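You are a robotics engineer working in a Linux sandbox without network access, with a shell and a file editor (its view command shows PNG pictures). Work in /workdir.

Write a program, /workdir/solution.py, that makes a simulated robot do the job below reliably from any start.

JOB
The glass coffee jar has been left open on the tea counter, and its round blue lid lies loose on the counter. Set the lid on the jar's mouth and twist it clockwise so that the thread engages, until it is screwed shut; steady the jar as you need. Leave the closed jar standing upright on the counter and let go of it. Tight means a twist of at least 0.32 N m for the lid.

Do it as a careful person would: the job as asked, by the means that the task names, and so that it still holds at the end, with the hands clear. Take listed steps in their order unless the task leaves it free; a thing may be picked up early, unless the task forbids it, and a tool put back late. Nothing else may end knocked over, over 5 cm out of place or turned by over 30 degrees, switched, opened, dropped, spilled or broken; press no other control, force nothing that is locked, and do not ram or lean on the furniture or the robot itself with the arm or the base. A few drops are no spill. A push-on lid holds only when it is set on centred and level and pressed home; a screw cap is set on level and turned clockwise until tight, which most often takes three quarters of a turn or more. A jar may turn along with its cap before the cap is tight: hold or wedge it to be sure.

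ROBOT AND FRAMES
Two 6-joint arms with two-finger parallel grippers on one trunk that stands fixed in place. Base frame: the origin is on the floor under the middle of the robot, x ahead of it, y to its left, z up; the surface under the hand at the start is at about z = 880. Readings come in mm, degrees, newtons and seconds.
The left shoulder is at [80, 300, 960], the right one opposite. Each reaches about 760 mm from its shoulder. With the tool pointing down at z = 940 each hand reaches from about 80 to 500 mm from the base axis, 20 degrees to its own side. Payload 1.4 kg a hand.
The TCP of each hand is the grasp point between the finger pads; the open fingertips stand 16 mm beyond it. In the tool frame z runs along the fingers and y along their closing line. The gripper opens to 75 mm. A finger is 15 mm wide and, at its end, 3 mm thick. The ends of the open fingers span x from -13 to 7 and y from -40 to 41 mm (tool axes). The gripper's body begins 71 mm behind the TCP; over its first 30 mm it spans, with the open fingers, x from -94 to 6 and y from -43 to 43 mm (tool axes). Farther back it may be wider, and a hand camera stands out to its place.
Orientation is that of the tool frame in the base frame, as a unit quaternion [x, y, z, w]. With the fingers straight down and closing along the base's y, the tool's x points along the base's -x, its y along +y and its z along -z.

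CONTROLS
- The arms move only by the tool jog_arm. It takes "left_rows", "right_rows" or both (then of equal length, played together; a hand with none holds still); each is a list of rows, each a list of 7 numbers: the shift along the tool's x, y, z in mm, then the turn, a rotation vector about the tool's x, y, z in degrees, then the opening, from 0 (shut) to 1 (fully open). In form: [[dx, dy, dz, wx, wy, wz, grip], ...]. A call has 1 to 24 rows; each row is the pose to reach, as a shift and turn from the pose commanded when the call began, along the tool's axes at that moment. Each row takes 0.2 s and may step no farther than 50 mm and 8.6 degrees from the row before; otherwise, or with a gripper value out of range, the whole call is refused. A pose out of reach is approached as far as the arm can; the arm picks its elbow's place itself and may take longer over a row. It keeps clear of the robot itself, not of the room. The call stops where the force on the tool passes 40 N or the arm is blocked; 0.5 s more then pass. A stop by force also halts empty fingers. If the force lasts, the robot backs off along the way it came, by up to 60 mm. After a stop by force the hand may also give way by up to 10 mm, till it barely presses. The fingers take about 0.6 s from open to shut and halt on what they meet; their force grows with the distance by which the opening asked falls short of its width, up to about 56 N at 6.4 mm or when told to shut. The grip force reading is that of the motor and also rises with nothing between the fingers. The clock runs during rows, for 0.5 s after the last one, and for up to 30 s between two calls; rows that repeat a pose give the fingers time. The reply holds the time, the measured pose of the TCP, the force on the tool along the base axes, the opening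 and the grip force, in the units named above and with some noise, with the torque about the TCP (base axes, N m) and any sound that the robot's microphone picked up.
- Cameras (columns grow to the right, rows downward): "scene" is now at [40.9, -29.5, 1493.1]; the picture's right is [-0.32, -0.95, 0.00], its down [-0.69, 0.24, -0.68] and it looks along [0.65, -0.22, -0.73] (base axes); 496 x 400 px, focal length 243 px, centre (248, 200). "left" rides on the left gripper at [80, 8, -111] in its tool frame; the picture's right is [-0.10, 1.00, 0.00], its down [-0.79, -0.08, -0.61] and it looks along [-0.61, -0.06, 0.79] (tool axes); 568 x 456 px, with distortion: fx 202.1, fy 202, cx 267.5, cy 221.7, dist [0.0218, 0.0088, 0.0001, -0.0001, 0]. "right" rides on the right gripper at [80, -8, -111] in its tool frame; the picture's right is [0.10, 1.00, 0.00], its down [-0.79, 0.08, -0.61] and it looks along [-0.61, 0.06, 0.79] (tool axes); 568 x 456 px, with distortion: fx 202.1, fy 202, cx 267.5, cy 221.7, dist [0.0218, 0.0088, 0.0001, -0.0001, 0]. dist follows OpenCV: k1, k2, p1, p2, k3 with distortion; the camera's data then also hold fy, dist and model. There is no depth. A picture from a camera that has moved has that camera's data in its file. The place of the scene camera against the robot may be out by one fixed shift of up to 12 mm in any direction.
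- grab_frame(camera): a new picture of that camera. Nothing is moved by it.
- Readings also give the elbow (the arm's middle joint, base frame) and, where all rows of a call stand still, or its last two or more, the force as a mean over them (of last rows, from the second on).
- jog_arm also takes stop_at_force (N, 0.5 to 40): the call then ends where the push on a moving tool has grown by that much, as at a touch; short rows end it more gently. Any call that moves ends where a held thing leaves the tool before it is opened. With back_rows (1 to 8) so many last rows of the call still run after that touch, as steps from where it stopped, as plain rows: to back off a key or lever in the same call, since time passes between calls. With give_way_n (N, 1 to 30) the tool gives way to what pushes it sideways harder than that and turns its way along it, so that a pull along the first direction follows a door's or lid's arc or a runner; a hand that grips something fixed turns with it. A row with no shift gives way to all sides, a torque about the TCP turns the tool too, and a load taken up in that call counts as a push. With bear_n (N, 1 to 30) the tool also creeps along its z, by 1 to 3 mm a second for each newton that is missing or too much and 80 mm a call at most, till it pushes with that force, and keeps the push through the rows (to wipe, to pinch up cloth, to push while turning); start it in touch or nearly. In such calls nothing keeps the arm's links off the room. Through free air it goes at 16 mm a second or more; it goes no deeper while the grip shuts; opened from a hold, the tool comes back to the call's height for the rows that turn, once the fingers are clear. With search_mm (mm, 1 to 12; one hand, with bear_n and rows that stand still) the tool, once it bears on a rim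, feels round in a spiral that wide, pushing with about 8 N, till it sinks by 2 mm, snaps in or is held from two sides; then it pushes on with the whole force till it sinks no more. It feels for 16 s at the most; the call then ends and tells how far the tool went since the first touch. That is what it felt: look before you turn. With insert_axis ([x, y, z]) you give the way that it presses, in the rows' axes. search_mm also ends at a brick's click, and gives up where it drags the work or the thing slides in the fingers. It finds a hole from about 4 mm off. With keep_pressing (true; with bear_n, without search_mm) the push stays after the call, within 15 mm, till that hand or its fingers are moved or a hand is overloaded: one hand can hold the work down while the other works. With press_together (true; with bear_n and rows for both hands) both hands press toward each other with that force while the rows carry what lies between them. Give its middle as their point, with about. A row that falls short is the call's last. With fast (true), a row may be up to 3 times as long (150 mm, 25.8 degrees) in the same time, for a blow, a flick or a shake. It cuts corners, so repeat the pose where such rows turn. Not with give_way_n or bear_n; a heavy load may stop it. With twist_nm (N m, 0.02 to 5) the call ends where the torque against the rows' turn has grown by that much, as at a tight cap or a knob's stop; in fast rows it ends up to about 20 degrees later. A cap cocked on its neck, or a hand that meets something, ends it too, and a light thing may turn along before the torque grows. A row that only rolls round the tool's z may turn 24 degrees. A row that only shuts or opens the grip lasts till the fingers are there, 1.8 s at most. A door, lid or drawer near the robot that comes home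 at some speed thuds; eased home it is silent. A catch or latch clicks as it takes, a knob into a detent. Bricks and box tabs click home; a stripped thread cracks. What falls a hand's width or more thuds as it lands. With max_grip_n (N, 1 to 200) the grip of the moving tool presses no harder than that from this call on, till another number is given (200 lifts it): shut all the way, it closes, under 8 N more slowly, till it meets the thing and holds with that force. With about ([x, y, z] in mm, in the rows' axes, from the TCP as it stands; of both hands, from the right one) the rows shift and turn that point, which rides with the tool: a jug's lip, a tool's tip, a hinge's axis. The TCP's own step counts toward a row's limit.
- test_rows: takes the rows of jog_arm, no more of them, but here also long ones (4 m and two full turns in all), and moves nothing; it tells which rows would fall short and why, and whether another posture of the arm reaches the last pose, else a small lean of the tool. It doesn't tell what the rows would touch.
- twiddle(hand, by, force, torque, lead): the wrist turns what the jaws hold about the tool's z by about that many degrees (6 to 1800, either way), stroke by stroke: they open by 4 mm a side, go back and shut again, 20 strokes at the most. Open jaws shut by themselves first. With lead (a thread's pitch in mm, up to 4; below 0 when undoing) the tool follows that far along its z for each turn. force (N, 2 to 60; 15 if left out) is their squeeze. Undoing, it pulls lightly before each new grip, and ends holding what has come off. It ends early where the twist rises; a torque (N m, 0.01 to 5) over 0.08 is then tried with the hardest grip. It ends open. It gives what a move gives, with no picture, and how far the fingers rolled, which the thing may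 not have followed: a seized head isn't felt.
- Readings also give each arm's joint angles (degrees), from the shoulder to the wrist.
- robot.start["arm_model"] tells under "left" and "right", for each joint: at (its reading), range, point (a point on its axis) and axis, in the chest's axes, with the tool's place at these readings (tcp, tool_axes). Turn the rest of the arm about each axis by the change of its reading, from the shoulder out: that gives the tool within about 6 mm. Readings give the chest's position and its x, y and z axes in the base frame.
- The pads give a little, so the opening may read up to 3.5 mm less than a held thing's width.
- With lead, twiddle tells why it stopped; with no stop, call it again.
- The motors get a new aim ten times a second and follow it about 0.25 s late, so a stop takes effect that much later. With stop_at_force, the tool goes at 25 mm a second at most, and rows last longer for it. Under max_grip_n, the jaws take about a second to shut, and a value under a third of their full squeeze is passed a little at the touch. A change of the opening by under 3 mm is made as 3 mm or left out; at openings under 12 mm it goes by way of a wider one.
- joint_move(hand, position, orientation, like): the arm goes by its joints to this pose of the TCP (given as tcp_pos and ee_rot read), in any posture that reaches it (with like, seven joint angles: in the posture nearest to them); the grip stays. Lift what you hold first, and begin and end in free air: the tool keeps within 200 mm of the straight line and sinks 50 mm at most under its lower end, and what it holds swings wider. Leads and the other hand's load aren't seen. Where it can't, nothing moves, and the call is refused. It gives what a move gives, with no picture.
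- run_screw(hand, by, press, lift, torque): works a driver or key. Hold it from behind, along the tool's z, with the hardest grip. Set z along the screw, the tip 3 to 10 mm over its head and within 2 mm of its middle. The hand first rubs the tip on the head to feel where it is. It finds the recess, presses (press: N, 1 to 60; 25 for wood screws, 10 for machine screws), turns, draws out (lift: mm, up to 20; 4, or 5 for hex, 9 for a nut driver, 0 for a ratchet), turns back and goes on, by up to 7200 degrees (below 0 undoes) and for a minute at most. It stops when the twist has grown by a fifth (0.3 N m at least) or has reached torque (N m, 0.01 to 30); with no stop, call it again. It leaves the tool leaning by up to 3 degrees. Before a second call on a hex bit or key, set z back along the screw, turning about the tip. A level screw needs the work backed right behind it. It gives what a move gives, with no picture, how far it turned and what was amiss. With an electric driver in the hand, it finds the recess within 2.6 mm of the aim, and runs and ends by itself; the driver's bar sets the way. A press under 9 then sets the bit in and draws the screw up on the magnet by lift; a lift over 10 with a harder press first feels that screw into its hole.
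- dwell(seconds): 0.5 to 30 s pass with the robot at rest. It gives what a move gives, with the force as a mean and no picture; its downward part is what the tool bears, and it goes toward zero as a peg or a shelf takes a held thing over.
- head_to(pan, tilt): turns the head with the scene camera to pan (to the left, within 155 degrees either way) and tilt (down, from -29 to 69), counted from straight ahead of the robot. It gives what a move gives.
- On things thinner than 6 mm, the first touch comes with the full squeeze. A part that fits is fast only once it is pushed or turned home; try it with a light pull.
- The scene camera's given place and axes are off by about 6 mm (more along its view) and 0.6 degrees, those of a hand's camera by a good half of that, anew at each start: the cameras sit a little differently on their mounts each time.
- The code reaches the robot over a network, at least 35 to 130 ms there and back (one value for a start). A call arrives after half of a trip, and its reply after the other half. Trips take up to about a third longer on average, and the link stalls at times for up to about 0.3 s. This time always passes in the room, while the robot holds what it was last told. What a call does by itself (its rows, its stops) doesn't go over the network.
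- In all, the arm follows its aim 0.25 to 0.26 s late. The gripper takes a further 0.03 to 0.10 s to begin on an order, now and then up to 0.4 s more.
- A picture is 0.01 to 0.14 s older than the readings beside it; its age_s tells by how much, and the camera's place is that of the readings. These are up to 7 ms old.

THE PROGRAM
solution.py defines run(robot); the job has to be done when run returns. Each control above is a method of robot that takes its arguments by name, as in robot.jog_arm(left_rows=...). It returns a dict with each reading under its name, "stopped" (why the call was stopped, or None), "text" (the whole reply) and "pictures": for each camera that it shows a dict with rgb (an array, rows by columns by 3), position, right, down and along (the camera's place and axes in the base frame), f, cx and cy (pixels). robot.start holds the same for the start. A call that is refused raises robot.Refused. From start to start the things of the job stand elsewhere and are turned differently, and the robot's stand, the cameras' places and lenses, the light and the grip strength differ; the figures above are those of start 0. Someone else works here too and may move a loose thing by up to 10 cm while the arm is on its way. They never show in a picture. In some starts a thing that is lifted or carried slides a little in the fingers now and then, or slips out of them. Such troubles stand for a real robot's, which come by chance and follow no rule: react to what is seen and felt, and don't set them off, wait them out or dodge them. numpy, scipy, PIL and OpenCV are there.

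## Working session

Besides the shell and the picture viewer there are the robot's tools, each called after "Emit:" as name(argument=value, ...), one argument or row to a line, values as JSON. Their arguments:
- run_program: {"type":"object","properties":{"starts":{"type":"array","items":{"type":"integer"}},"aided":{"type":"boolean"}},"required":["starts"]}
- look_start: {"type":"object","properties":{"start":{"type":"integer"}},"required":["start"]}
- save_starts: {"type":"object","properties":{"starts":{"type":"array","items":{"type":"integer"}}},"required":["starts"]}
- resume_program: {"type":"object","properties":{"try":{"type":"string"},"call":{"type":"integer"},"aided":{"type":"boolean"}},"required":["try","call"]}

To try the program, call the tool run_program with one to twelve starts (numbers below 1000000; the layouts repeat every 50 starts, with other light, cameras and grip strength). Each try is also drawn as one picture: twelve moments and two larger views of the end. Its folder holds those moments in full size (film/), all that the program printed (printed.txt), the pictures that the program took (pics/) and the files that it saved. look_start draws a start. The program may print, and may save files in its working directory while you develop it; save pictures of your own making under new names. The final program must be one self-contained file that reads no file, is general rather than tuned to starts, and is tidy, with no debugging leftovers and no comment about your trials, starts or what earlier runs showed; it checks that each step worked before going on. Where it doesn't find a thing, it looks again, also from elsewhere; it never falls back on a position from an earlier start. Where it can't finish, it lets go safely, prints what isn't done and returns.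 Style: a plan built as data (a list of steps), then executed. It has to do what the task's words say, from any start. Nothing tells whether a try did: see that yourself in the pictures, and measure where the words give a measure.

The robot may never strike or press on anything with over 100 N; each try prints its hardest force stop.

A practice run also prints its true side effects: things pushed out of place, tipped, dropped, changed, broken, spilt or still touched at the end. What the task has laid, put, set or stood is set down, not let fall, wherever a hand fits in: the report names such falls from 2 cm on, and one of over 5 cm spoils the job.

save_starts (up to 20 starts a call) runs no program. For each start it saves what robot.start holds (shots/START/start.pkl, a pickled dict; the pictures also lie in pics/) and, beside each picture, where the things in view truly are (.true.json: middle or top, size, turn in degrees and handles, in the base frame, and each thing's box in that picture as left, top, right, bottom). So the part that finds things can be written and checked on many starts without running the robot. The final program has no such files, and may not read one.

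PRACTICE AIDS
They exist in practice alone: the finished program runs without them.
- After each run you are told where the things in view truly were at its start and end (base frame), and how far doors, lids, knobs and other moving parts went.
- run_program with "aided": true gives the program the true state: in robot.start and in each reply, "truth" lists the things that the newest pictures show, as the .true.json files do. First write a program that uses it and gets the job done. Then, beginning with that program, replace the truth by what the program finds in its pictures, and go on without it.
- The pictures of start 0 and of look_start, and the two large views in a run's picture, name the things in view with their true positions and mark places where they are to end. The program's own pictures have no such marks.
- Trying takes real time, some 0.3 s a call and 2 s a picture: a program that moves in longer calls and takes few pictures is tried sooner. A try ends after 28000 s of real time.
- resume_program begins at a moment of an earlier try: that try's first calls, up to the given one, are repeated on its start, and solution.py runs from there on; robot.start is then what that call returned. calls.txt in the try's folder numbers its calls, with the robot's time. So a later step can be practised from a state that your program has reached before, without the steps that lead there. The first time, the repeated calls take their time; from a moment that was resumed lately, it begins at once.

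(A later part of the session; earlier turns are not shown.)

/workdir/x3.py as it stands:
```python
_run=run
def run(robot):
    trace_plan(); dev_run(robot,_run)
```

View /workdir/my/a.png

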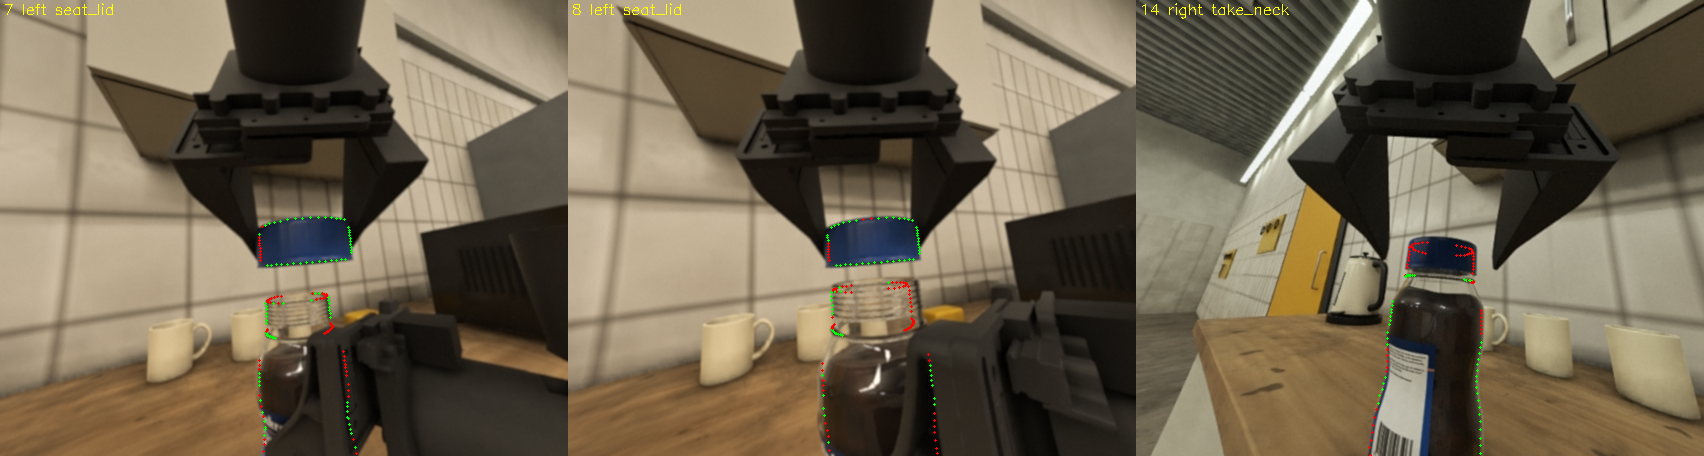

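```bash
cd /workdir && cat mk.sh && wc -l p1.py p2.py p3.py p4.py dev.py x3.py && cat p1.py p2.py
```

```text
#!/bin/bash
cd /workdir; cat p1.py p2.py p3.py p4.py > lib.py
if [ -n "$1" ]; then cat lib.py dev.py $1 > solution.py; else cp lib.py solution.py; fi
python3 -c "import solution"
  210 p1.py
  139 p2.py
  202 p3.py
  435 p4.py
   92 dev.py
    3 x3.py
 1081 total
"""Screw the blue lid onto the coffee jar."""
from collections import deque, namedtuple

import cv2
import numpy as np
from scipy.spatial.transform import Rotation as Rot

UP = np.array([0.0, 0.0, 1.0])
FLAT = np.array([1.0, 1.0, 0.0])

# Sizes of the things, in mm.
COUNTER_Z = 880.0
COUNTER_THICKNESS = 38.0
LID_RADIUS, LID_HEIGHT = 32.5, 26.0
JAR_HEIGHT = 163.0
JAR_PROFILE = np.array([(0, 36), (3, 39), (7, 40), (32, 40), (43, 38.8), (52, 37), (62, 36), (72, 37), (82, 38.8),
                        (92, 40), (112, 40), (120, 37.5), (132, 30), (163, 30)], float)  # height, radius
COLLAR, RIM = (134.4, 30.7), (161.6, 28.8)  # height and radius of two rings on the neck that show dark
LABEL_SPAN = (13.0, 92.0)
GLASS_WALL = 1.6

# The robot: mm and degrees.
MAX_ROWS = 24
ARM_BASES = {"left": np.array([60.0, 300.0, 960.0]), "right": np.array([60.0, -300.0, 960.0])}
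SHOULDER_OFFSET, UPPER_ARM, FOREARM, WRIST_LINK = 20.0, 264.0, 252.2, 74.0
WRIST_IN_TOOL = np.array([-44.0, 0.0, -166.3])
JOINT_LAG = np.array([0.18, 0.55, 0.45, 0.36, 0.2, 0.25])
JOINT_SAG = np.array([0.9, 2.0, 2.0, 1.4, 1.0, 1.0])  # at the most
WIDE_MISS = 22.0
JOINT_STIFFNESS = np.array([80.0, 80.0, 80.0, 10.0, 10.0, 10.0])
# A finger's outline near its tip, in tool axes, with y counted from its pad.
FINGER_EDGE = np.array([(5.6, 7.3, -8), (5.6, 3.1, 16), (5.6, 0.3, 16), (-6, 0.3, 16), (-24.6, 0.3, -7)])
# A finger's cross-sections from tip to root: (z, lowest x, thickness).
FINGER_SECTIONS = [(16, -6, 3), (-7, -25, 7.5), (-27, -48, 19), (-45, -94, 35), (-60, -94, 35)]
# Boxes round the gripper's body: lowest and highest x, y, z.
BODY_BOXES = [((-94, 8), (-50, 50), (-85, -51)), ((-75, -13), (-31, 31), (-150, -80))]


def unit(v):
    return v / np.linalg.norm(v, axis=-1, keepdims=True)


def heading_vector(degrees):
    return np.array([np.cos(np.radians(degrees)), np.sin(np.radians(degrees)), 0.0])


def heading_of(v):
    return np.degrees(np.arctan2(v[1], v[0]))


def grid(*axes):
    return np.stack(np.meshgrid(*axes, indexing="ij"), -1).reshape(-1, len(axes))


def steps_within(reach, step):
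    n = int(round(reach / step))
    return step * np.arange(-n, n + 1)


def ramp(value, low, high):
    return np.clip((value - low) / (high - low), 0, 1).astype(np.float32)


# ---------------------------------------------------------------- pictures

class View:
    """A picture with its camera, and how light and how blue each pixel is."""

    def __init__(self, picture):
        self.rgb = np.ascontiguousarray(picture["rgb"])
        self.eye = np.array(picture["position"], float)
        self.axes = Rot.from_matrix(np.column_stack([picture[k] for k in ("right", "down", "along")])).as_matrix()
        self.focal = np.array([picture["f"], picture.get("fy", picture["f"])])
        self.centre = np.array([picture["cx"], picture["cy"]]) - 0.5
        self.dist = np.array(picture.get("dist", np.zeros(5)), float)
        self.hidden = np.zeros(self.rgb.shape[:2], np.float32)
        colour = cv2.GaussianBlur(self.rgb.astype(np.float32), (0, 0), 0.6)
        pixels = colour[::3, ::3].reshape(-1, 3)
        level = pixels.sum(1)
        pale = pixels[(level > np.percentile(level, 60)) & (np.ptp(pixels, axis=1) < 0.12 * level)]
        white = np.median(pale, axis=0) if len(pale) > 200 else np.full(3, np.percentile(level, 80) / 3)
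        colour /= np.maximum(white, 1).astype(np.float32)
        self.light = colour.mean(2)
        self.blue = (colour[..., 2] - colour[..., 0]) / (colour[..., 2] + colour[..., 0] + 0.1)
        self.solid = np.maximum(1 - ramp(self.light, 0.25, 0.45), ramp(self.blue, 0.05, 0.25))
        self.colour = colour

    def _distort(self, xy):
        k1, k2, p1, p2, k3 = self.dist
        x, y = xy[..., 0], xy[..., 1]
        r2 = x * x + y * y
        gain = 1 + r2 * (k1 + r2 * (k2 + r2 * k3))
        return np.stack([x * gain + 2 * p1 * x * y + p2 * (r2 + 2 * x * x),
                         y * gain + p1 * (r2 + 2 * y * y) + 2 * p2 * x * y], -1)

    def project(self, points):
        local = (points - self.eye) @ self.axes
        xy = np.clip(local[..., :2] / np.maximum(local[..., 2:], 1.0), -4, 4)
        return self._distort(xy) * self.focal + self.centre

    def rays(self, pixels):
        seen = (pixels - self.centre) / self.focal
        xy = seen.copy()
        for _ in range(12):
            xy += 0.8 * (seen - self._distort(xy))
        return unit(np.concatenate([xy, np.ones_like(xy[..., :1])], -1)) @ self.axes.T

    @staticmethod
    def sample(image, pixels, outside=0.0):
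        flat = pixels.reshape(-1, 2).astype(np.float32)
        padded = np.concatenate([flat, np.zeros((-len(flat) % 1024, 2), np.float32)]).reshape(-1, 1024, 2)
        values = cv2.remap(image, padded, None, cv2.INTER_LINEAR, borderValue=outside)
        return values.reshape(-1, *image.shape[2:])[:len(flat)].reshape(pixels.shape[:-1] + image.shape[2:])

    def visible(self, pixels):
        return self.sample(self.hidden, pixels, outside=1.0) < 0.01


def room_axes(view, yaws):
    """The room's axes as this view has them, from its straight lines; also their uncertainty in degrees."""
    grey = np.clip(view.light * 170, 0, 255).astype(np.uint8)
    found = cv2.createLineSegmentDetector(cv2.LSD_REFINE_STD, 0.9, 0.6, 1.0).detect(grey)[0]
    lines = np.zeros((0, 2, 2)) if found is None else found.reshape(-1, 2, 2).astype(float)
    length = np.linalg.norm(lines[:, 0] - lines[:, 1], axis=1)
    keep = length > 14
    if keep.sum() < 10:
        return np.eye(3), np.inf
    keep &= view.visible(lines.mean(1))
    rays, length = view.rays(lines[keep]), length[keep]
    normal, middle = unit(np.cross(rays[:, 0], rays[:, 1])), unit(rays.sum(1))

    def spread(axes):
        return np.sqrt(np.maximum(1 - (middle @ axes) ** 2, 0.02))

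    tilts = steps_within(9, 1.5)
    options = Rot.from_euler("zxy", grid(yaws, tilts, tilts), degrees=True).as_matrix()
    misfit = np.abs(normal @ options / spread(options)).min(-1)
    axes = options[(np.exp(-0.5 * (misfit / 0.022) ** 2) @ length).argmax()]
    each = np.arange(len(length))
    for width in (0.03, 0.02, 0.015, 0.01, 0.01, 0.01):
        errors = normal @ axes / spread(axes)
        which = np.abs(errors).argmin(1)
        error, sigma = errors[each, which], np.hypot(width, 0.3 / length)
        weight = np.minimum(length, 90) / 30 / (sigma * (1 + (error / sigma) ** 2)) ** 2
        slope = np.cross(axes.T[which], normal) / spread(axes)[each, which][:, None]
        information = slope.T @ (slope * weight[:, None]) + 100 * np.eye(3)
        axes = Rot.from_rotvec(-np.linalg.solve(information, slope.T @ (weight * error))).as_matrix() @ axes
    return axes, np.degrees(np.sqrt(np.diag(np.linalg.inv(information)).max()))


# ---------------------------------------------------------------- the counter, seen from the head

def jar_radius(height):
    return np.interp(height, *JAR_PROFILE.T)


def front_edge(view, room_yaw):
    """Distance of the counter's front edge from the base, along the room's depth; None if it isn't seen."""
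    inward, along = heading_vector(room_yaw), heading_vector(room_yaw + 90)
    depths, sideways = np.arange(300.0, 700.0), np.arange(-260.0, 260.0, 4)
    points = depths[:, None, None] * inward + sideways[:, None] * along + (COUNTER_Z - COUNTER_THICKNESS) * UP
    wood = np.median(-view.sample(view.blue, view.project(points)), axis=1)
    rise = np.convolve(wood, np.r_[np.ones(10), 0, -np.ones(10)] / 10, "same")[12:-12]
    return depths[12 + rise.argmax()] if rise.max() > 0.08 else None


def best_place(view, places, patches):
    """The place where a thing's patches (across, height, toward the eye; image; weight) match best, and its score."""
    toward = unit((view.eye - places) * FLAT)
    across = np.cross(UP, toward)
    score = 0.0
    for offsets, image, weight in patches:
        points = (places[:, None] + offsets[:, :1] * across[:, None] + offsets[:, 1:2] * UP
                  + offsets[:, 2:] * toward[:, None])
        score = score + weight * view.sample(image, view.project(points)).mean(1)
    return places[score.argmax()], score.max()


def ring(radius, height, angles):
    """Points round an upright axis; angle 0 faces the eye."""
    radius, height, angles = np.broadcast_arrays(radius, height, np.radians(angles))
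    return np.stack([radius * np.sin(angles), height, radius * np.cos(angles)], -1).reshape(-1, 3)


def lid_patches(view):
    blue = ramp(view.blue, 0.0, 0.4)
    inside = np.vstack([ring(np.array([[12.0], [28.0]]), LID_HEIGHT, np.arange(0, 360, 30)),
                        ring(LID_RADIUS - 1, np.array([[5.0], [16.0]]), np.arange(-60, 61, 20))])
    outside = np.vstack([ring(LID_RADIUS + 6, 0.0, np.arange(-90, 91, 20)),
                         ring(LID_RADIUS + 6, LID_HEIGHT + 3, np.arange(90, 271, 20))])
    return [(inside, blue, 1.0), (outside, blue, -0.5), (outside, 1 - ramp(view.light, 0.15, 0.3), -0.5)]


def jar_patches(view):
    dark = 1 - ramp(view.light, 0.2, 0.45)
    wood = ramp(-view.blue, 0.05, 0.2) * (1 - dark)
    label = np.maximum(ramp(view.blue, 0.05, 0.25), ramp(view.light, 0.45, 0.7) * (1 - wood))
    angles = np.arange(-60, 61, 15)
    heights = np.arange(22.0, 75.0, 10)[:, None]
    coffee = np.vstack([ring(37.0, np.array([[93.0], [101.0], [109.0]]), angles), ring(37.0, 9.0, angles)])
    sides = np.arange(5.0, 115.0, 10)[:, None]
    outside = np.vstack([ring(jar_radius(sides) + 7, sides, np.array([-90, 90])), ring(44.0, 0.0, angles)])
    return [(coffee, dark, 0.6), (ring(jar_radius(heights), heights, angles), label, 0.4),
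            (outside, np.maximum(dark, ramp(view.blue, 0.05, 0.25)), -0.6)]


def search_counter(view, patches, places):
    """Where on the counter, among and around the places, the patches match best; and the score."""
    place, _ = best_place(view, places, patches)
    return best_place(view, place + grid(steps_within(7, 1), steps_within(7, 1), [0.0]), patches)


# ---------------------------------------------------------------- outlines, seen from a hand

# Kinds of edge: darker inside, bluer inside, either of these, or a thin dark line.
DARK, BLUE, ANY, LINE = range(4)


def round_outline(eye, foot, axis, sides, ends, rings=()):
    """Outline points of a round thing, with outward steps and the kind of edge that each should show.

    sides: rows of (height, radius, slope of the radius, kind); ends: (height, radius, way along the axis, kind);
    rings: (height, radius, angles to either side of the eye's direction).
    """
    eye_height = (eye - foot) @ axis
    toward = eye - foot - eye_height * axis
    distance = np.linalg.norm(toward)
    toward, across = toward / distance, np.cross(axis, toward) / distance

    def flank(side):
        height, radius, slope, kind = sides.T
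        cosine = np.clip((radius + slope * (eye_height - height)) / distance, -0.9, 0.9)
        radial = np.outer(cosine, toward) + np.outer(side * np.sqrt(1 - cosine ** 2), across)
        return foot + radius[:, None] * radial + np.outer(height, axis), unit(radial - np.outer(slope, axis)), kind

    def arc(height, radius, way, kind, angles):
        radial = np.outer(np.cos(np.radians(angles)), toward) + np.outer(np.sin(np.radians(angles)), across)
        points = foot + radius * radial + height * axis
        normal = unit(np.cross(np.cross(axis, radial), points - eye))
        return points, normal * np.where(way * normal @ axis < 0, -1, 1)[:, None], np.full(len(angles), kind)

    near, far = np.linspace(-58, 58, 15), np.linspace(110, 250, 15)
    parts = [flank(-1), flank(1)]
    parts += [arc(height, radius, way, kind, near if (eye_height - height) * way < 0 else far)
              for height, radius, way, kind in ends]
    parts += [arc(height, radius, 1, LINE, np.r_[-angles, angles]) for height, radius, angles in rings]
    return tuple(np.concatenate(column) for column in zip(*parts))


def lid_outline(eye, foot, axis=UP):
    sides = np.array([(height, LID_RADIUS, 0, BLUE) for height in np.arange(4.0, 23.0, 2)])
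    return round_outline(eye, foot, axis, sides, [(0.0, LID_RADIUS, -1, BLUE), (LID_HEIGHT - 0.3, LID_RADIUS - 0.7, 1, BLUE)])


def jar_outline(eye, foot):
    heights = np.r_[np.arange(8.0, 92.0, 4), np.arange(94.0, 114.0, 3), np.arange(142.0, 161.0, 3)]
    inset = np.select([heights > COLLAR[0], (heights > LABEL_SPAN[0]) & (heights < LABEL_SPAN[1])], [0.0, 0.4], 1.0)
    sides = np.column_stack([heights, jar_radius(heights) - GLASS_WALL * inset,
                             (jar_radius(heights + 2) - jar_radius(heights - 2)) / 4, np.where(inset == 0.4, ANY, DARK)])
    rings = [(*COLLAR, np.arange(42, 100, 4)), (*RIM, np.arange(25, 150, 10))]
    return round_outline(eye, foot, UP, sides, [(2.5, 36.5, -1, DARK)], rings)


def finger_outline(eye, tcp, turn, gap):
    """The edges of both fingers near their tips."""
    points, outward = [], []
    for side in (-1, 1):
        corners = tcp + turn.apply((FINGER_EDGE + [0, gap / 2, 0]) * [1, side, 1])
        for a, b, count in zip(corners, corners[1:], (10, 2, 6, 10)):
            normal = unit(np.cross(b - a, a - eye))
            points.append(a + np.outer((np.arange(count) + 0.5) / count, b - a))
            outward.append(np.tile(normal * np.sign(normal @ (a + b - 2 * corners.mean(0))), (count, 1)))
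    points = np.vstack(points)
    return points, np.vstack(outward), np.full(len(points), DARK)


def edge_strength(view, inner, outer, kinds):
    """From 0 to 1: how well each pair of pixels looks like the two sides of its edge."""
    inside, between, outside = (np.log(view.sample(view.light, pixels) + 0.04)
                                for pixels in (inner, (inner + outer) / 2, outer))
    darker, line = (outside - inside) / 0.7, (np.minimum(inside, outside) - between) / 0.35
    bluer = (view.sample(view.blue, inner) - view.sample(view.blue, outer)) / 0.3
    strength = np.select([kinds == DARK, kinds == BLUE, kinds == LINE], [darker, bluer, line], np.maximum(darker, bluer))
    return np.clip(strength, 0, 1) * (view.visible(inner) & view.visible(outer))


def slide_outline(view, outline, place, reach):
    """The place within reach (across, up, toward the eye) at which the outline lies best on edges."""
    for step, span in ((2.5, np.array(reach)), (0.8, np.full(3, 2.4) * [1, 1, 2])):
        toward = unit(view.eye - place)
        across = unit(np.cross(UP, toward)) if abs(toward[2]) < 0.95 else view.axes[:, 0]
        shifts = grid(*map(steps_within, span, (step, step, 2 * step))) @ [across, np.cross(toward, across), toward]
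        points, outward, kinds = outline(place)
        moved, margin = points + shifts[:, None], (1.2 + 0.5 * step) * outward
        strength = edge_strength(view, view.project(moved - margin), view.project(moved + margin), kinds)
        beyond = view.project(moved + 6 * outward)
        strength -= 0.4 * view.sample(view.solid, beyond) * view.visible(beyond) * (kinds != LINE)
        place = place + shifts[strength.mean(1).argmax()]
    return place


def edge_offsets(view, points, outward, kinds, window):
    """For outline points: pixel, normal, how far outward the real edge lies, and its strength."""
    pixels = view.project(points)
    normals = unit(view.project(points + outward) - pixels)
    run = steps_within(window + 1.0, 0.25)
    colours = view.sample(view.colour, pixels[:, None] + run[:, None] * normals[:, None])
    change = colours[:, -4:].mean(1) - colours[:, :4].mean(1)
    change[(kinds == DARK) | (kinds == LINE)], change[kinds == BLUE] = (1, 1, 1), (1, 0, -1)
    profile = np.einsum("ntc,nc->nt", colours, change)
    before, middle, after = profile[:, :-6], profile[:, 3:-3], profile[:, 6:]
    rise = np.maximum(np.where(kinds[:, None] == LINE, before + after - 2 * middle, after - before), 1e-6) ** 4
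    run = run[3:-3]
    rise *= np.abs(run - run[rise.argmax(1)][:, None]) < 1.3
    offsets = rise @ run / rise.sum(1)
    edges = pixels + offsets[:, None] * normals
    strength = edge_strength(view, edges - 2 * normals, edges + 2 * normals, kinds)
    return pixels, normals, offsets, strength * (np.abs(offsets) < window - 0.3)


def fit_outline(view, outline, guess, leeway):
    """Adjust the outline's parameters to the picture's edges. Returns them, and the share of it that was found."""
    values = np.array(guess, float)
    for window, width in ((3.0, 1.5), (3.0, 1.0), (2.5, 0.7), (2.0, 0.6), (2.0, 0.6)):
        pixels, normals, offsets, strength = edge_offsets(view, *outline(values), window)
        slopes = np.column_stack([((view.project(outline(values + 0.01 * change)[0]) - pixels) * normals).sum(1) / 0.01
                                  for change in np.eye(len(values))])
        slopes[np.abs(slopes).max(1) > 20] = 0
        weight = strength ** 2 / (1 + (offsets / width) ** 2)
        information = slopes.T @ (slopes * weight[:, None]) + np.diag(leeway ** -2.0)
        values += np.linalg.solve(information, slopes.T @ (weight * offsets) + (guess - values) / leeway ** 2)
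    return values, np.mean((strength > 0.4) & (np.abs(offsets) < 1.2))


def find_outline(view, outline, guess, reach):
    place = slide_outline(view, outline, guess, reach)
    return fit_outline(view, outline, place, np.full(3, 10.0))


def hide_gripper(view, tcp, turn, gap, fingers=True):
    """Mark the pixels that the camera's own gripper covers."""
    blocks = [grid(*box) for box in BODY_BOXES]
    for side in (-1, 1) if fingers else ():
        sections = [grid([x, 6], [side * gap / 2, side * (gap / 2 + thick)], [z]) for z, x, thick in FINGER_SECTIONS]
        blocks += [np.vstack(pair) for pair in zip(sections, sections[1:])]
    mask = np.zeros(view.hidden.shape, np.uint8)
    for block in blocks:
        cv2.fillConvexPoly(mask, cv2.convexHull(np.round(view.project(tcp + turn.apply(block))).astype(np.int32)), 1)
    view.hidden = cv2.dilate(mask, np.ones((5, 5), np.uint8)).astype(np.float32)
```

```bash
cd /workdir && cat p3.py dev.py x3.py
```

```text
# ---------------------------------------------------------------- the hands

class Trouble(Exception):
    """A step did not work."""


def tool_turn(heading, lean):
    """Fingers along this heading, leaning up from straight down by this much, closing line level."""
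    return Rot.from_euler("ZY", [heading, 180 - lean], degrees=True)


def wrist_angles(swing, turn):
    """Pitch, yaw and roll of the tool against the plane of an arm that is swung by this much (radians)."""
    return (Rot.from_euler("z", -swing) * turn * Rot.from_euler("y", -np.pi / 2)).as_euler("YZX")


def joint_angles(side, place, turn):
    """The six joint angles for a tool pose, each from its neutral place, and the reach that is left over."""
    wrist = place + turn.apply(WRIST_IN_TOOL) - ARM_BASES[side]
    swing = np.arctan2(wrist[1], wrist[0])
    pitch, yaw, roll = wrist_angles(swing, turn)
    out = np.hypot(*wrist[:2]) - SHOULDER_OFFSET - WRIST_LINK * np.cos(pitch)
    up = wrist[2] + WRIST_LINK * np.sin(pitch)
    span = np.hypot(out, up)
    elbow = np.arccos(np.clip((span ** 2 - UPPER_ARM ** 2 - FOREARM ** 2) / (2 * UPPER_ARM * FOREARM), -1, 0.95))
    shoulder = np.arctan2(out, up) - np.arctan2(FOREARM * np.sin(elbow), UPPER_ARM + FOREARM * np.cos(elbow))
    nod = pitch - shoulder - elbow + np.radians(76.2)
    return np.degrees([swing, shoulder, elbow, nod, yaw, roll]), UPPER_ARM + FOREARM - span


def tool_pose(side, angles):
    """The tool's place and turn at these joint angles."""
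    swing, shoulder, elbow, nod, yaw, roll = np.radians(angles)
    pitch = shoulder + elbow + nod - np.radians(76.2)
    out = SHOULDER_OFFSET + UPPER_ARM * np.sin(shoulder) + FOREARM * np.sin(shoulder + elbow) + WRIST_LINK * np.cos(pitch)
    up = UPPER_ARM * np.cos(shoulder) + FOREARM * np.cos(shoulder + elbow) - WRIST_LINK * np.sin(pitch)
    turn = Rot.from_euler("z", swing) * Rot.from_euler("YZX", [pitch, yaw, roll]) * Rot.from_euler("y", np.pi / 2)
    return ARM_BASES[side] + [out * np.cos(swing), out * np.sin(swing), up] - turn.apply(WRIST_IN_TOOL), turn


def straight(start, end, step):
    """Poses (place, turn) from after start up to end, step mm and half as many degrees apart at the most."""
    shift, rotation = end[0] - start[0], (end[1] * start[1].inv()).as_rotvec(degrees=True)
    count = 1 + int(max(np.linalg.norm(shift) / step, np.linalg.norm(rotation) / min(7.0, step / 2)))
    return [(start[0] + share * shift, Rot.from_rotvec(share * rotation, degrees=True) * start[1])
            for share in np.arange(1, count + 1) / count]


class Hand:
    """One arm. It keeps its commanded pose, how its joints lag, and how hand and camera truly stand."""

    def __init__(self, robot, side, readings):
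        self.robot, self.side, self.readings = robot, side, readings
        self.aim, self.opening = self.read_pose, 1.0
        self.lags = np.array([-JOINT_LAG, JOINT_LAG])  # behind the command, going backward and going forward
        self.offsets = np.zeros(6)  # from the joint angles that are read to the true ones
        self.push = 0.0  # the downward force that the command allows for
        first, (place, turn) = View(robot.start["pictures"][side]), self.read_pose
        self.given_mount = self.mount = turn.inv().apply(first.eye - place)
        self.mount_turn = turn.inv() * Rot.from_matrix(first.axes)
        self.find_mount(first)

    def reading(self, name):
        return np.array(self.readings[f"{self.side}_{name}"], float)

    @property
    def read_pose(self):
        return self.reading("tcp_pos"), Rot.from_quat(self.reading("ee_rot"))

    @property
    def angles(self):
        return joint_angles(self.side, *self.read_pose)[0]

    @property
    def pose(self):
        return tool_pose(self.side, self.angles + self.offsets)

    @property
    def place(self):
        return self.pose[0]

    @property
    def turn(self):
        return self.pose[1]

    @property
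    def ahead(self):
        return unit(self.turn.apply(UP) * FLAT)

    @property
    def gap(self):
        return float(self.reading("finger_gap"))

    @property
    def holding(self):
        return self.opening == 0 and self.gap > 20

    def heading_to(self, place):
        return heading_of(place - ARM_BASES[self.side])

    def spare_reach(self, place, turn):
        return joint_angles(self.side, place, turn)[1]

    def given_pose(self, view):
        """The tool's pose as it was read with this picture."""
        turn = Rot.from_matrix(view.axes) * self.mount_turn.inv()
        return view.eye - turn.apply(self.given_mount), turn

    def find_mount(self, view):
        """Learn where the camera truly sits, from where it sees its own fingertips."""
        place, turn = self.given_pose(view)
        place, share = find_outline(view, lambda at: finger_outline(view.eye, at, turn, self.gap), place, (13, 13, 20))
        if share > 0.75:
            self.mount = turn.inv().apply(view.eye - place)

    def look(self, room_yaw):
        """A picture from this hand, with the camera's pose put right by the fingertips and the room's lines."""
        view = View(self.robot.grab_frame(camera=self.side)["pictures"][self.side])
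        if self.mount is self.given_mount and self.opening == 1:
            self.find_mount(view)
        read_place, read_turn = self.given_pose(view)
        self.readings.update({f"{self.side}_tcp_pos": read_place, f"{self.side}_ee_rot": read_turn.as_quat()})

        def stand():
            place, turn = self.pose
            view.axes, view.eye = (turn * self.mount_turn).as_matrix(), place + turn.apply(self.mount)
            hide_gripper(view, place, turn, self.gap)

        stand()
        seen_axes, doubt = room_axes(view, room_yaw + steps_within(9, 1.5))
        true_turn = Rot.from_euler("z", room_yaw, degrees=True) * Rot.from_matrix(seen_axes.T) * self.turn
        swing = np.radians(self.angles[0])
        offsets = np.degrees(wrist_angles(swing, true_turn) - wrist_angles(swing, read_turn))
        if doubt < 0.45 and np.linalg.norm(offsets) < 12:
            self.offsets[3:] = offsets
            stand()
        return view

    def play(self, commands):
        """Run through commanded poses, one a row."""
        for first in range(0, len(commands), MAX_ROWS):
            part, back = commands[first:first + MAX_ROWS], self.aim[1].inv()
            rows = [[*map(float, back.apply(place - self.aim[0])), *map(float, (back * turn).as_rotvec(degrees=True)),
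                     self.opening] for place, turn in part]
            self.readings.update(self.robot.jog_arm(**{f"{self.side}_rows": rows}))
            if self.readings["stopped"]:
                self.aim, self.push = self.read_pose, 0.0
                raise Trouble(self.readings["stopped"])
            self.aim = part[-1]

    def strain(self, angles, push):
        """How far each joint gives under a push downward."""
        height = tool_pose(self.side, angles)[0][2]
        levers = np.array([height - tool_pose(self.side, angles + np.degrees(1e-3) * joint)[0][2] for joint in np.eye(6)])
        return np.degrees(push * levers / JOINT_STIFFNESS)

    def follow(self, poses, push=None, free=False):
        """Run through true poses, each joint commanded beyond them by its lag and for a push downward.

        After a move through free air, what the joints have missed corrects their lags; a wide miss ends the step.
        """
        last, (backward, width) = self.angles, (self.lags[0], self.lags[1] - self.lags[0])
        lag = joint_angles(self.side, *self.aim)[0] - last - self.strain(last, self.push)
        forward = np.clip((lag - backward) / width, 0, 1)
        commands = [self.aim]
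        for pose, force in zip(poses, np.linspace(self.push, self.push if push is None else push, len(poses) + 1)[1:]):
            angles = joint_angles(self.side, *pose)[0] - self.offsets
            forward, last, self.push = np.clip(forward + (angles - last) / 0.1, 0, 1), angles, force
            lag = backward + forward * width + (self.strain(angles, force) if force else 0)
            commands += straight(commands[-1], tool_pose(self.side, angles + lag), 45.0)
        self.play(commands[1:])
        if not free:
            return
        if np.linalg.norm(poses[-1][0] - self.place) > WIDE_MISS:
            self.relax()
            raise Trouble(f"the {self.side} hand does not get to where it was sent")
        lags = self.lags + np.clip(last - self.angles, -1, 1) * [0.8 - 0.45 * forward, 0.35 + 0.45 * forward]
        half = np.clip((lags[1] - lags[0]) / 2, 0.5 * JOINT_LAG, 1.6 * JOINT_LAG)
        self.lags = np.clip(lags.mean(0), -JOINT_SAG, JOINT_SAG) + [-half, half]

    def move(self, place, turn=None, step=20.0, push=None, free=True):
        self.follow(straight(self.pose, (place, self.turn if turn is None else turn), step), push, free)

    def creep(self, place, turn, stride=11.0):
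        """Go to a pose in short moves, each of which makes up for what the one before has missed."""
        for pose in straight(self.pose, (place, turn), stride):
            self.move(*pose, step=5.0)

    def settle(self, place, turn, within, tries=3):
        """Move to a pose, again and again till it is reached within so many mm."""
        for _ in range(tries):
            if np.linalg.norm(place - self.place) > within:
                self.move(place, turn, step=6.0)

    def relax(self):
        self.follow([self.pose] * 3, push=0.0)

    def grip(self, opening):
        self.opening = opening
        self.play([self.aim] * 2)


# ======== development harness
import pickle, os, traceback
np.set_printoptions(precision=1, suppress=True, linewidth=200)
DEV = dict(calls=0, log=[], moves=[], truth={}, step='', verbose=False)
import builtins
_trace = []
def print(*a, **k):
    line = ' '.join(str(x) for x in a); _trace.append(line)
    if line.startswith(('Could', 'Done', 'Not done', 'CRASH')): builtins.print(line)
class Spy:
    def __init__(s, robot):
        s._r = robot; s.start = robot.start; s.Refused = robot.Refused
        for t in robot.start.get('truth') or []:
            if t['name'] in ('lid', 'coffee jar'): DEV['truth'][t['name']] = t
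    def __getattr__(s, name):
        def f(**kw):
            r = getattr(s._r, name)(**kw); DEV['calls'] += 1
            if r.get('truth'):
                for t in r['truth']:
                    if t['name'] in ('lid', 'coffee jar'): DEV['truth'][t['name']] = t
            if r.get('stopped'): print('   STOP', name, r['stopped'])
            extra = [l for l in r['text'].split('\n') if l and not l.startswith(('time_s', 'left', 'right', 'chest', 'head', 'taken', 'stops so far'))]
            if extra and name != 'test_rows': print('   TEXT', extra)
            if name == 'grab_frame': DEV['pic'] = r['pictures'][kw['camera']]
            elif DEV['verbose'] and name == 'jog_arm':
                h = 'left' if 'left_rows' in kw else 'right'
                print('   jog', DEV['calls'], h, len(kw[h + '_rows']), r[h + '_tcp_pos'], 'F', r[h + '_force'], 'M', r[h + '_moment'], r[h + '_finger_gap'], tr())
            return r
        return f
def tr():
    return ' '.join('%s %s y%d t%s' % (k[-3:], [int(x) for x in t['centre']], t['yaw'], t['tilt']) for k, t in DEV['truth'].items())
_look = Hand.look
def look(self, *a, **k):
    v = _look(self, *a, **k)
    DEV['log'].append(dict(step=DEV['step'], call=DEV['calls'], side=self.side, pic=DEV['pic'], eye=v.eye, axes=v.axes, tcp=self.place, turn=self.turn.as_quat(),
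                           gap=self.gap, offsets=self.offsets.copy(), truth=dict(DEV['truth']), fits=[]))
    return v
Hand.look = look
_play = Hand.play
def play(self, poses, **k):
    try: return _play(self, poses, **k)
    finally: DEV['moves'].append(dict(side=self.side, call=DEV['calls'], step=DEV['step'], aim=self.aim[0], aim_turn=self.aim[1].as_quat(), offsets=self.offsets.copy(), push=self.push, lags=self.lags.copy(),
        rd={k: v for k, v in self.readings.items() if k not in ('pictures', 'truth', 'text')}, truth=dict(DEV['truth'])))
_follow = Hand.follow
def follow(self, poses, push=None, free=False):
    _follow(self, poses, push, free)
    p, t = poses[-1]; a = self.ahead; B = np.array([a, np.cross(UP, a), UP]); rd = self.readings
    print('   mv', DEV['calls'], self.side[0], len(poses), 'F' if free else 'c', 'p%.1f' % self.push, self.place, 'h%.0f' % heading_of(a), 'err', B @ (self.place - p), '%.1f' % np.degrees((t * self.turn.inv()).magnitude()),
          'Mz', rd['left_moment'][2], rd['right_moment'][2], 'g', rd['left_finger_gap'], rd['right_finger_gap'], tr())
Hand.follow = follow
_search = search_counter
def search_counter(view, patches, places):
    r = _search(view, patches, places); print('   search', r[0], '%.2f' % r[1]); return r
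Hand.play = play
_fit = fit_outline
def fit_outline(view, outline, guess, leeway):
    r = _fit(view, outline, guess, leeway)
    if DEV['log'] and np.array_equal(view.eye, DEV['log'][-1]['eye']):
        e = DEV['log'][-1]; px, n, o, w = edge_offsets(view, *outline(r[0]), 2.0)
        e['fits'].append(dict(values=r[0], share=r[1], px=px, o=o, w=w))
        print('   fit', len(DEV['log']) - 1, e['side'], len(px), r[0], 'q %.2f' % r[1], 'off', e['offsets'][3:], tr())
    return r
def save(job, name):
    st = {k: tuple(v) if k.endswith('_grip') else v for k, v in job.__dict__.items() if k not in ('robot', 'left', 'right', 'readings')}
    hands = {h: {k: v for k, v in getattr(job, h).__dict__.items() if k not in ('robot', 'readings')} for h in ('left', 'right')}
    pickle.dump((st, hands, {k: v for k, v in job.readings.items() if k != 'pictures'}, DEV['calls']), open(f'state_{name}_{DEV["calls"]}.pkl', 'wb'))
def restore(robot, path):
    st, hands, rd, DEV['calls'] = pickle.load(open(path, 'rb'))
    job = Job.__new__(Job); job.__dict__.update({k: Grip(*v) if k.endswith('_grip') else v for k, v in st.items()}); job.robot = robot; job.readings = rd
    for h in hands:
        o = Hand.__new__(Hand); o.__dict__.update(hands[h]); o.robot = robot; o.readings = rd; setattr(job, h, o)
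    return job
def trace_plan():
    PLAN[:] = [s._replace(action=traced(s.action)) for s in PLAN]
def traced(step):
    def f(job, *a, **k):
        DEV['step'] = step.__name__
        print('STEP', step.__name__)
        r = step(job, *a, **k)
        print('  done call', DEV['calls'], 't', job.readings['time_s'], 'gaps', job.left.gap, job.right.gap, tr())
        save(job, step.__name__)
        return r
    f.__name__ = step.__name__; f.__doc__ = step.__doc__
    return f
def dev_run(robot, body):
    try: body(Spy(robot))
    except Exception: print('TB', traceback.format_exc()); print('CRASH', traceback.format_exc().strip().split('\n')[-1][:150])
    print('END ' + tr()); open('trace.txt', 'w').write('\n'.join(_trace) + '\n')
    pickle.dump(DEV['log'], open('log.pkl', 'wb')); pickle.dump(DEV['moves'], open('moves.pkl', 'wb'))
def T(n): return np.array(DEV['truth'][n]['centre'])
_run=run
def run(robot):
    trace_plan(); dev_run(robot,_run)
```

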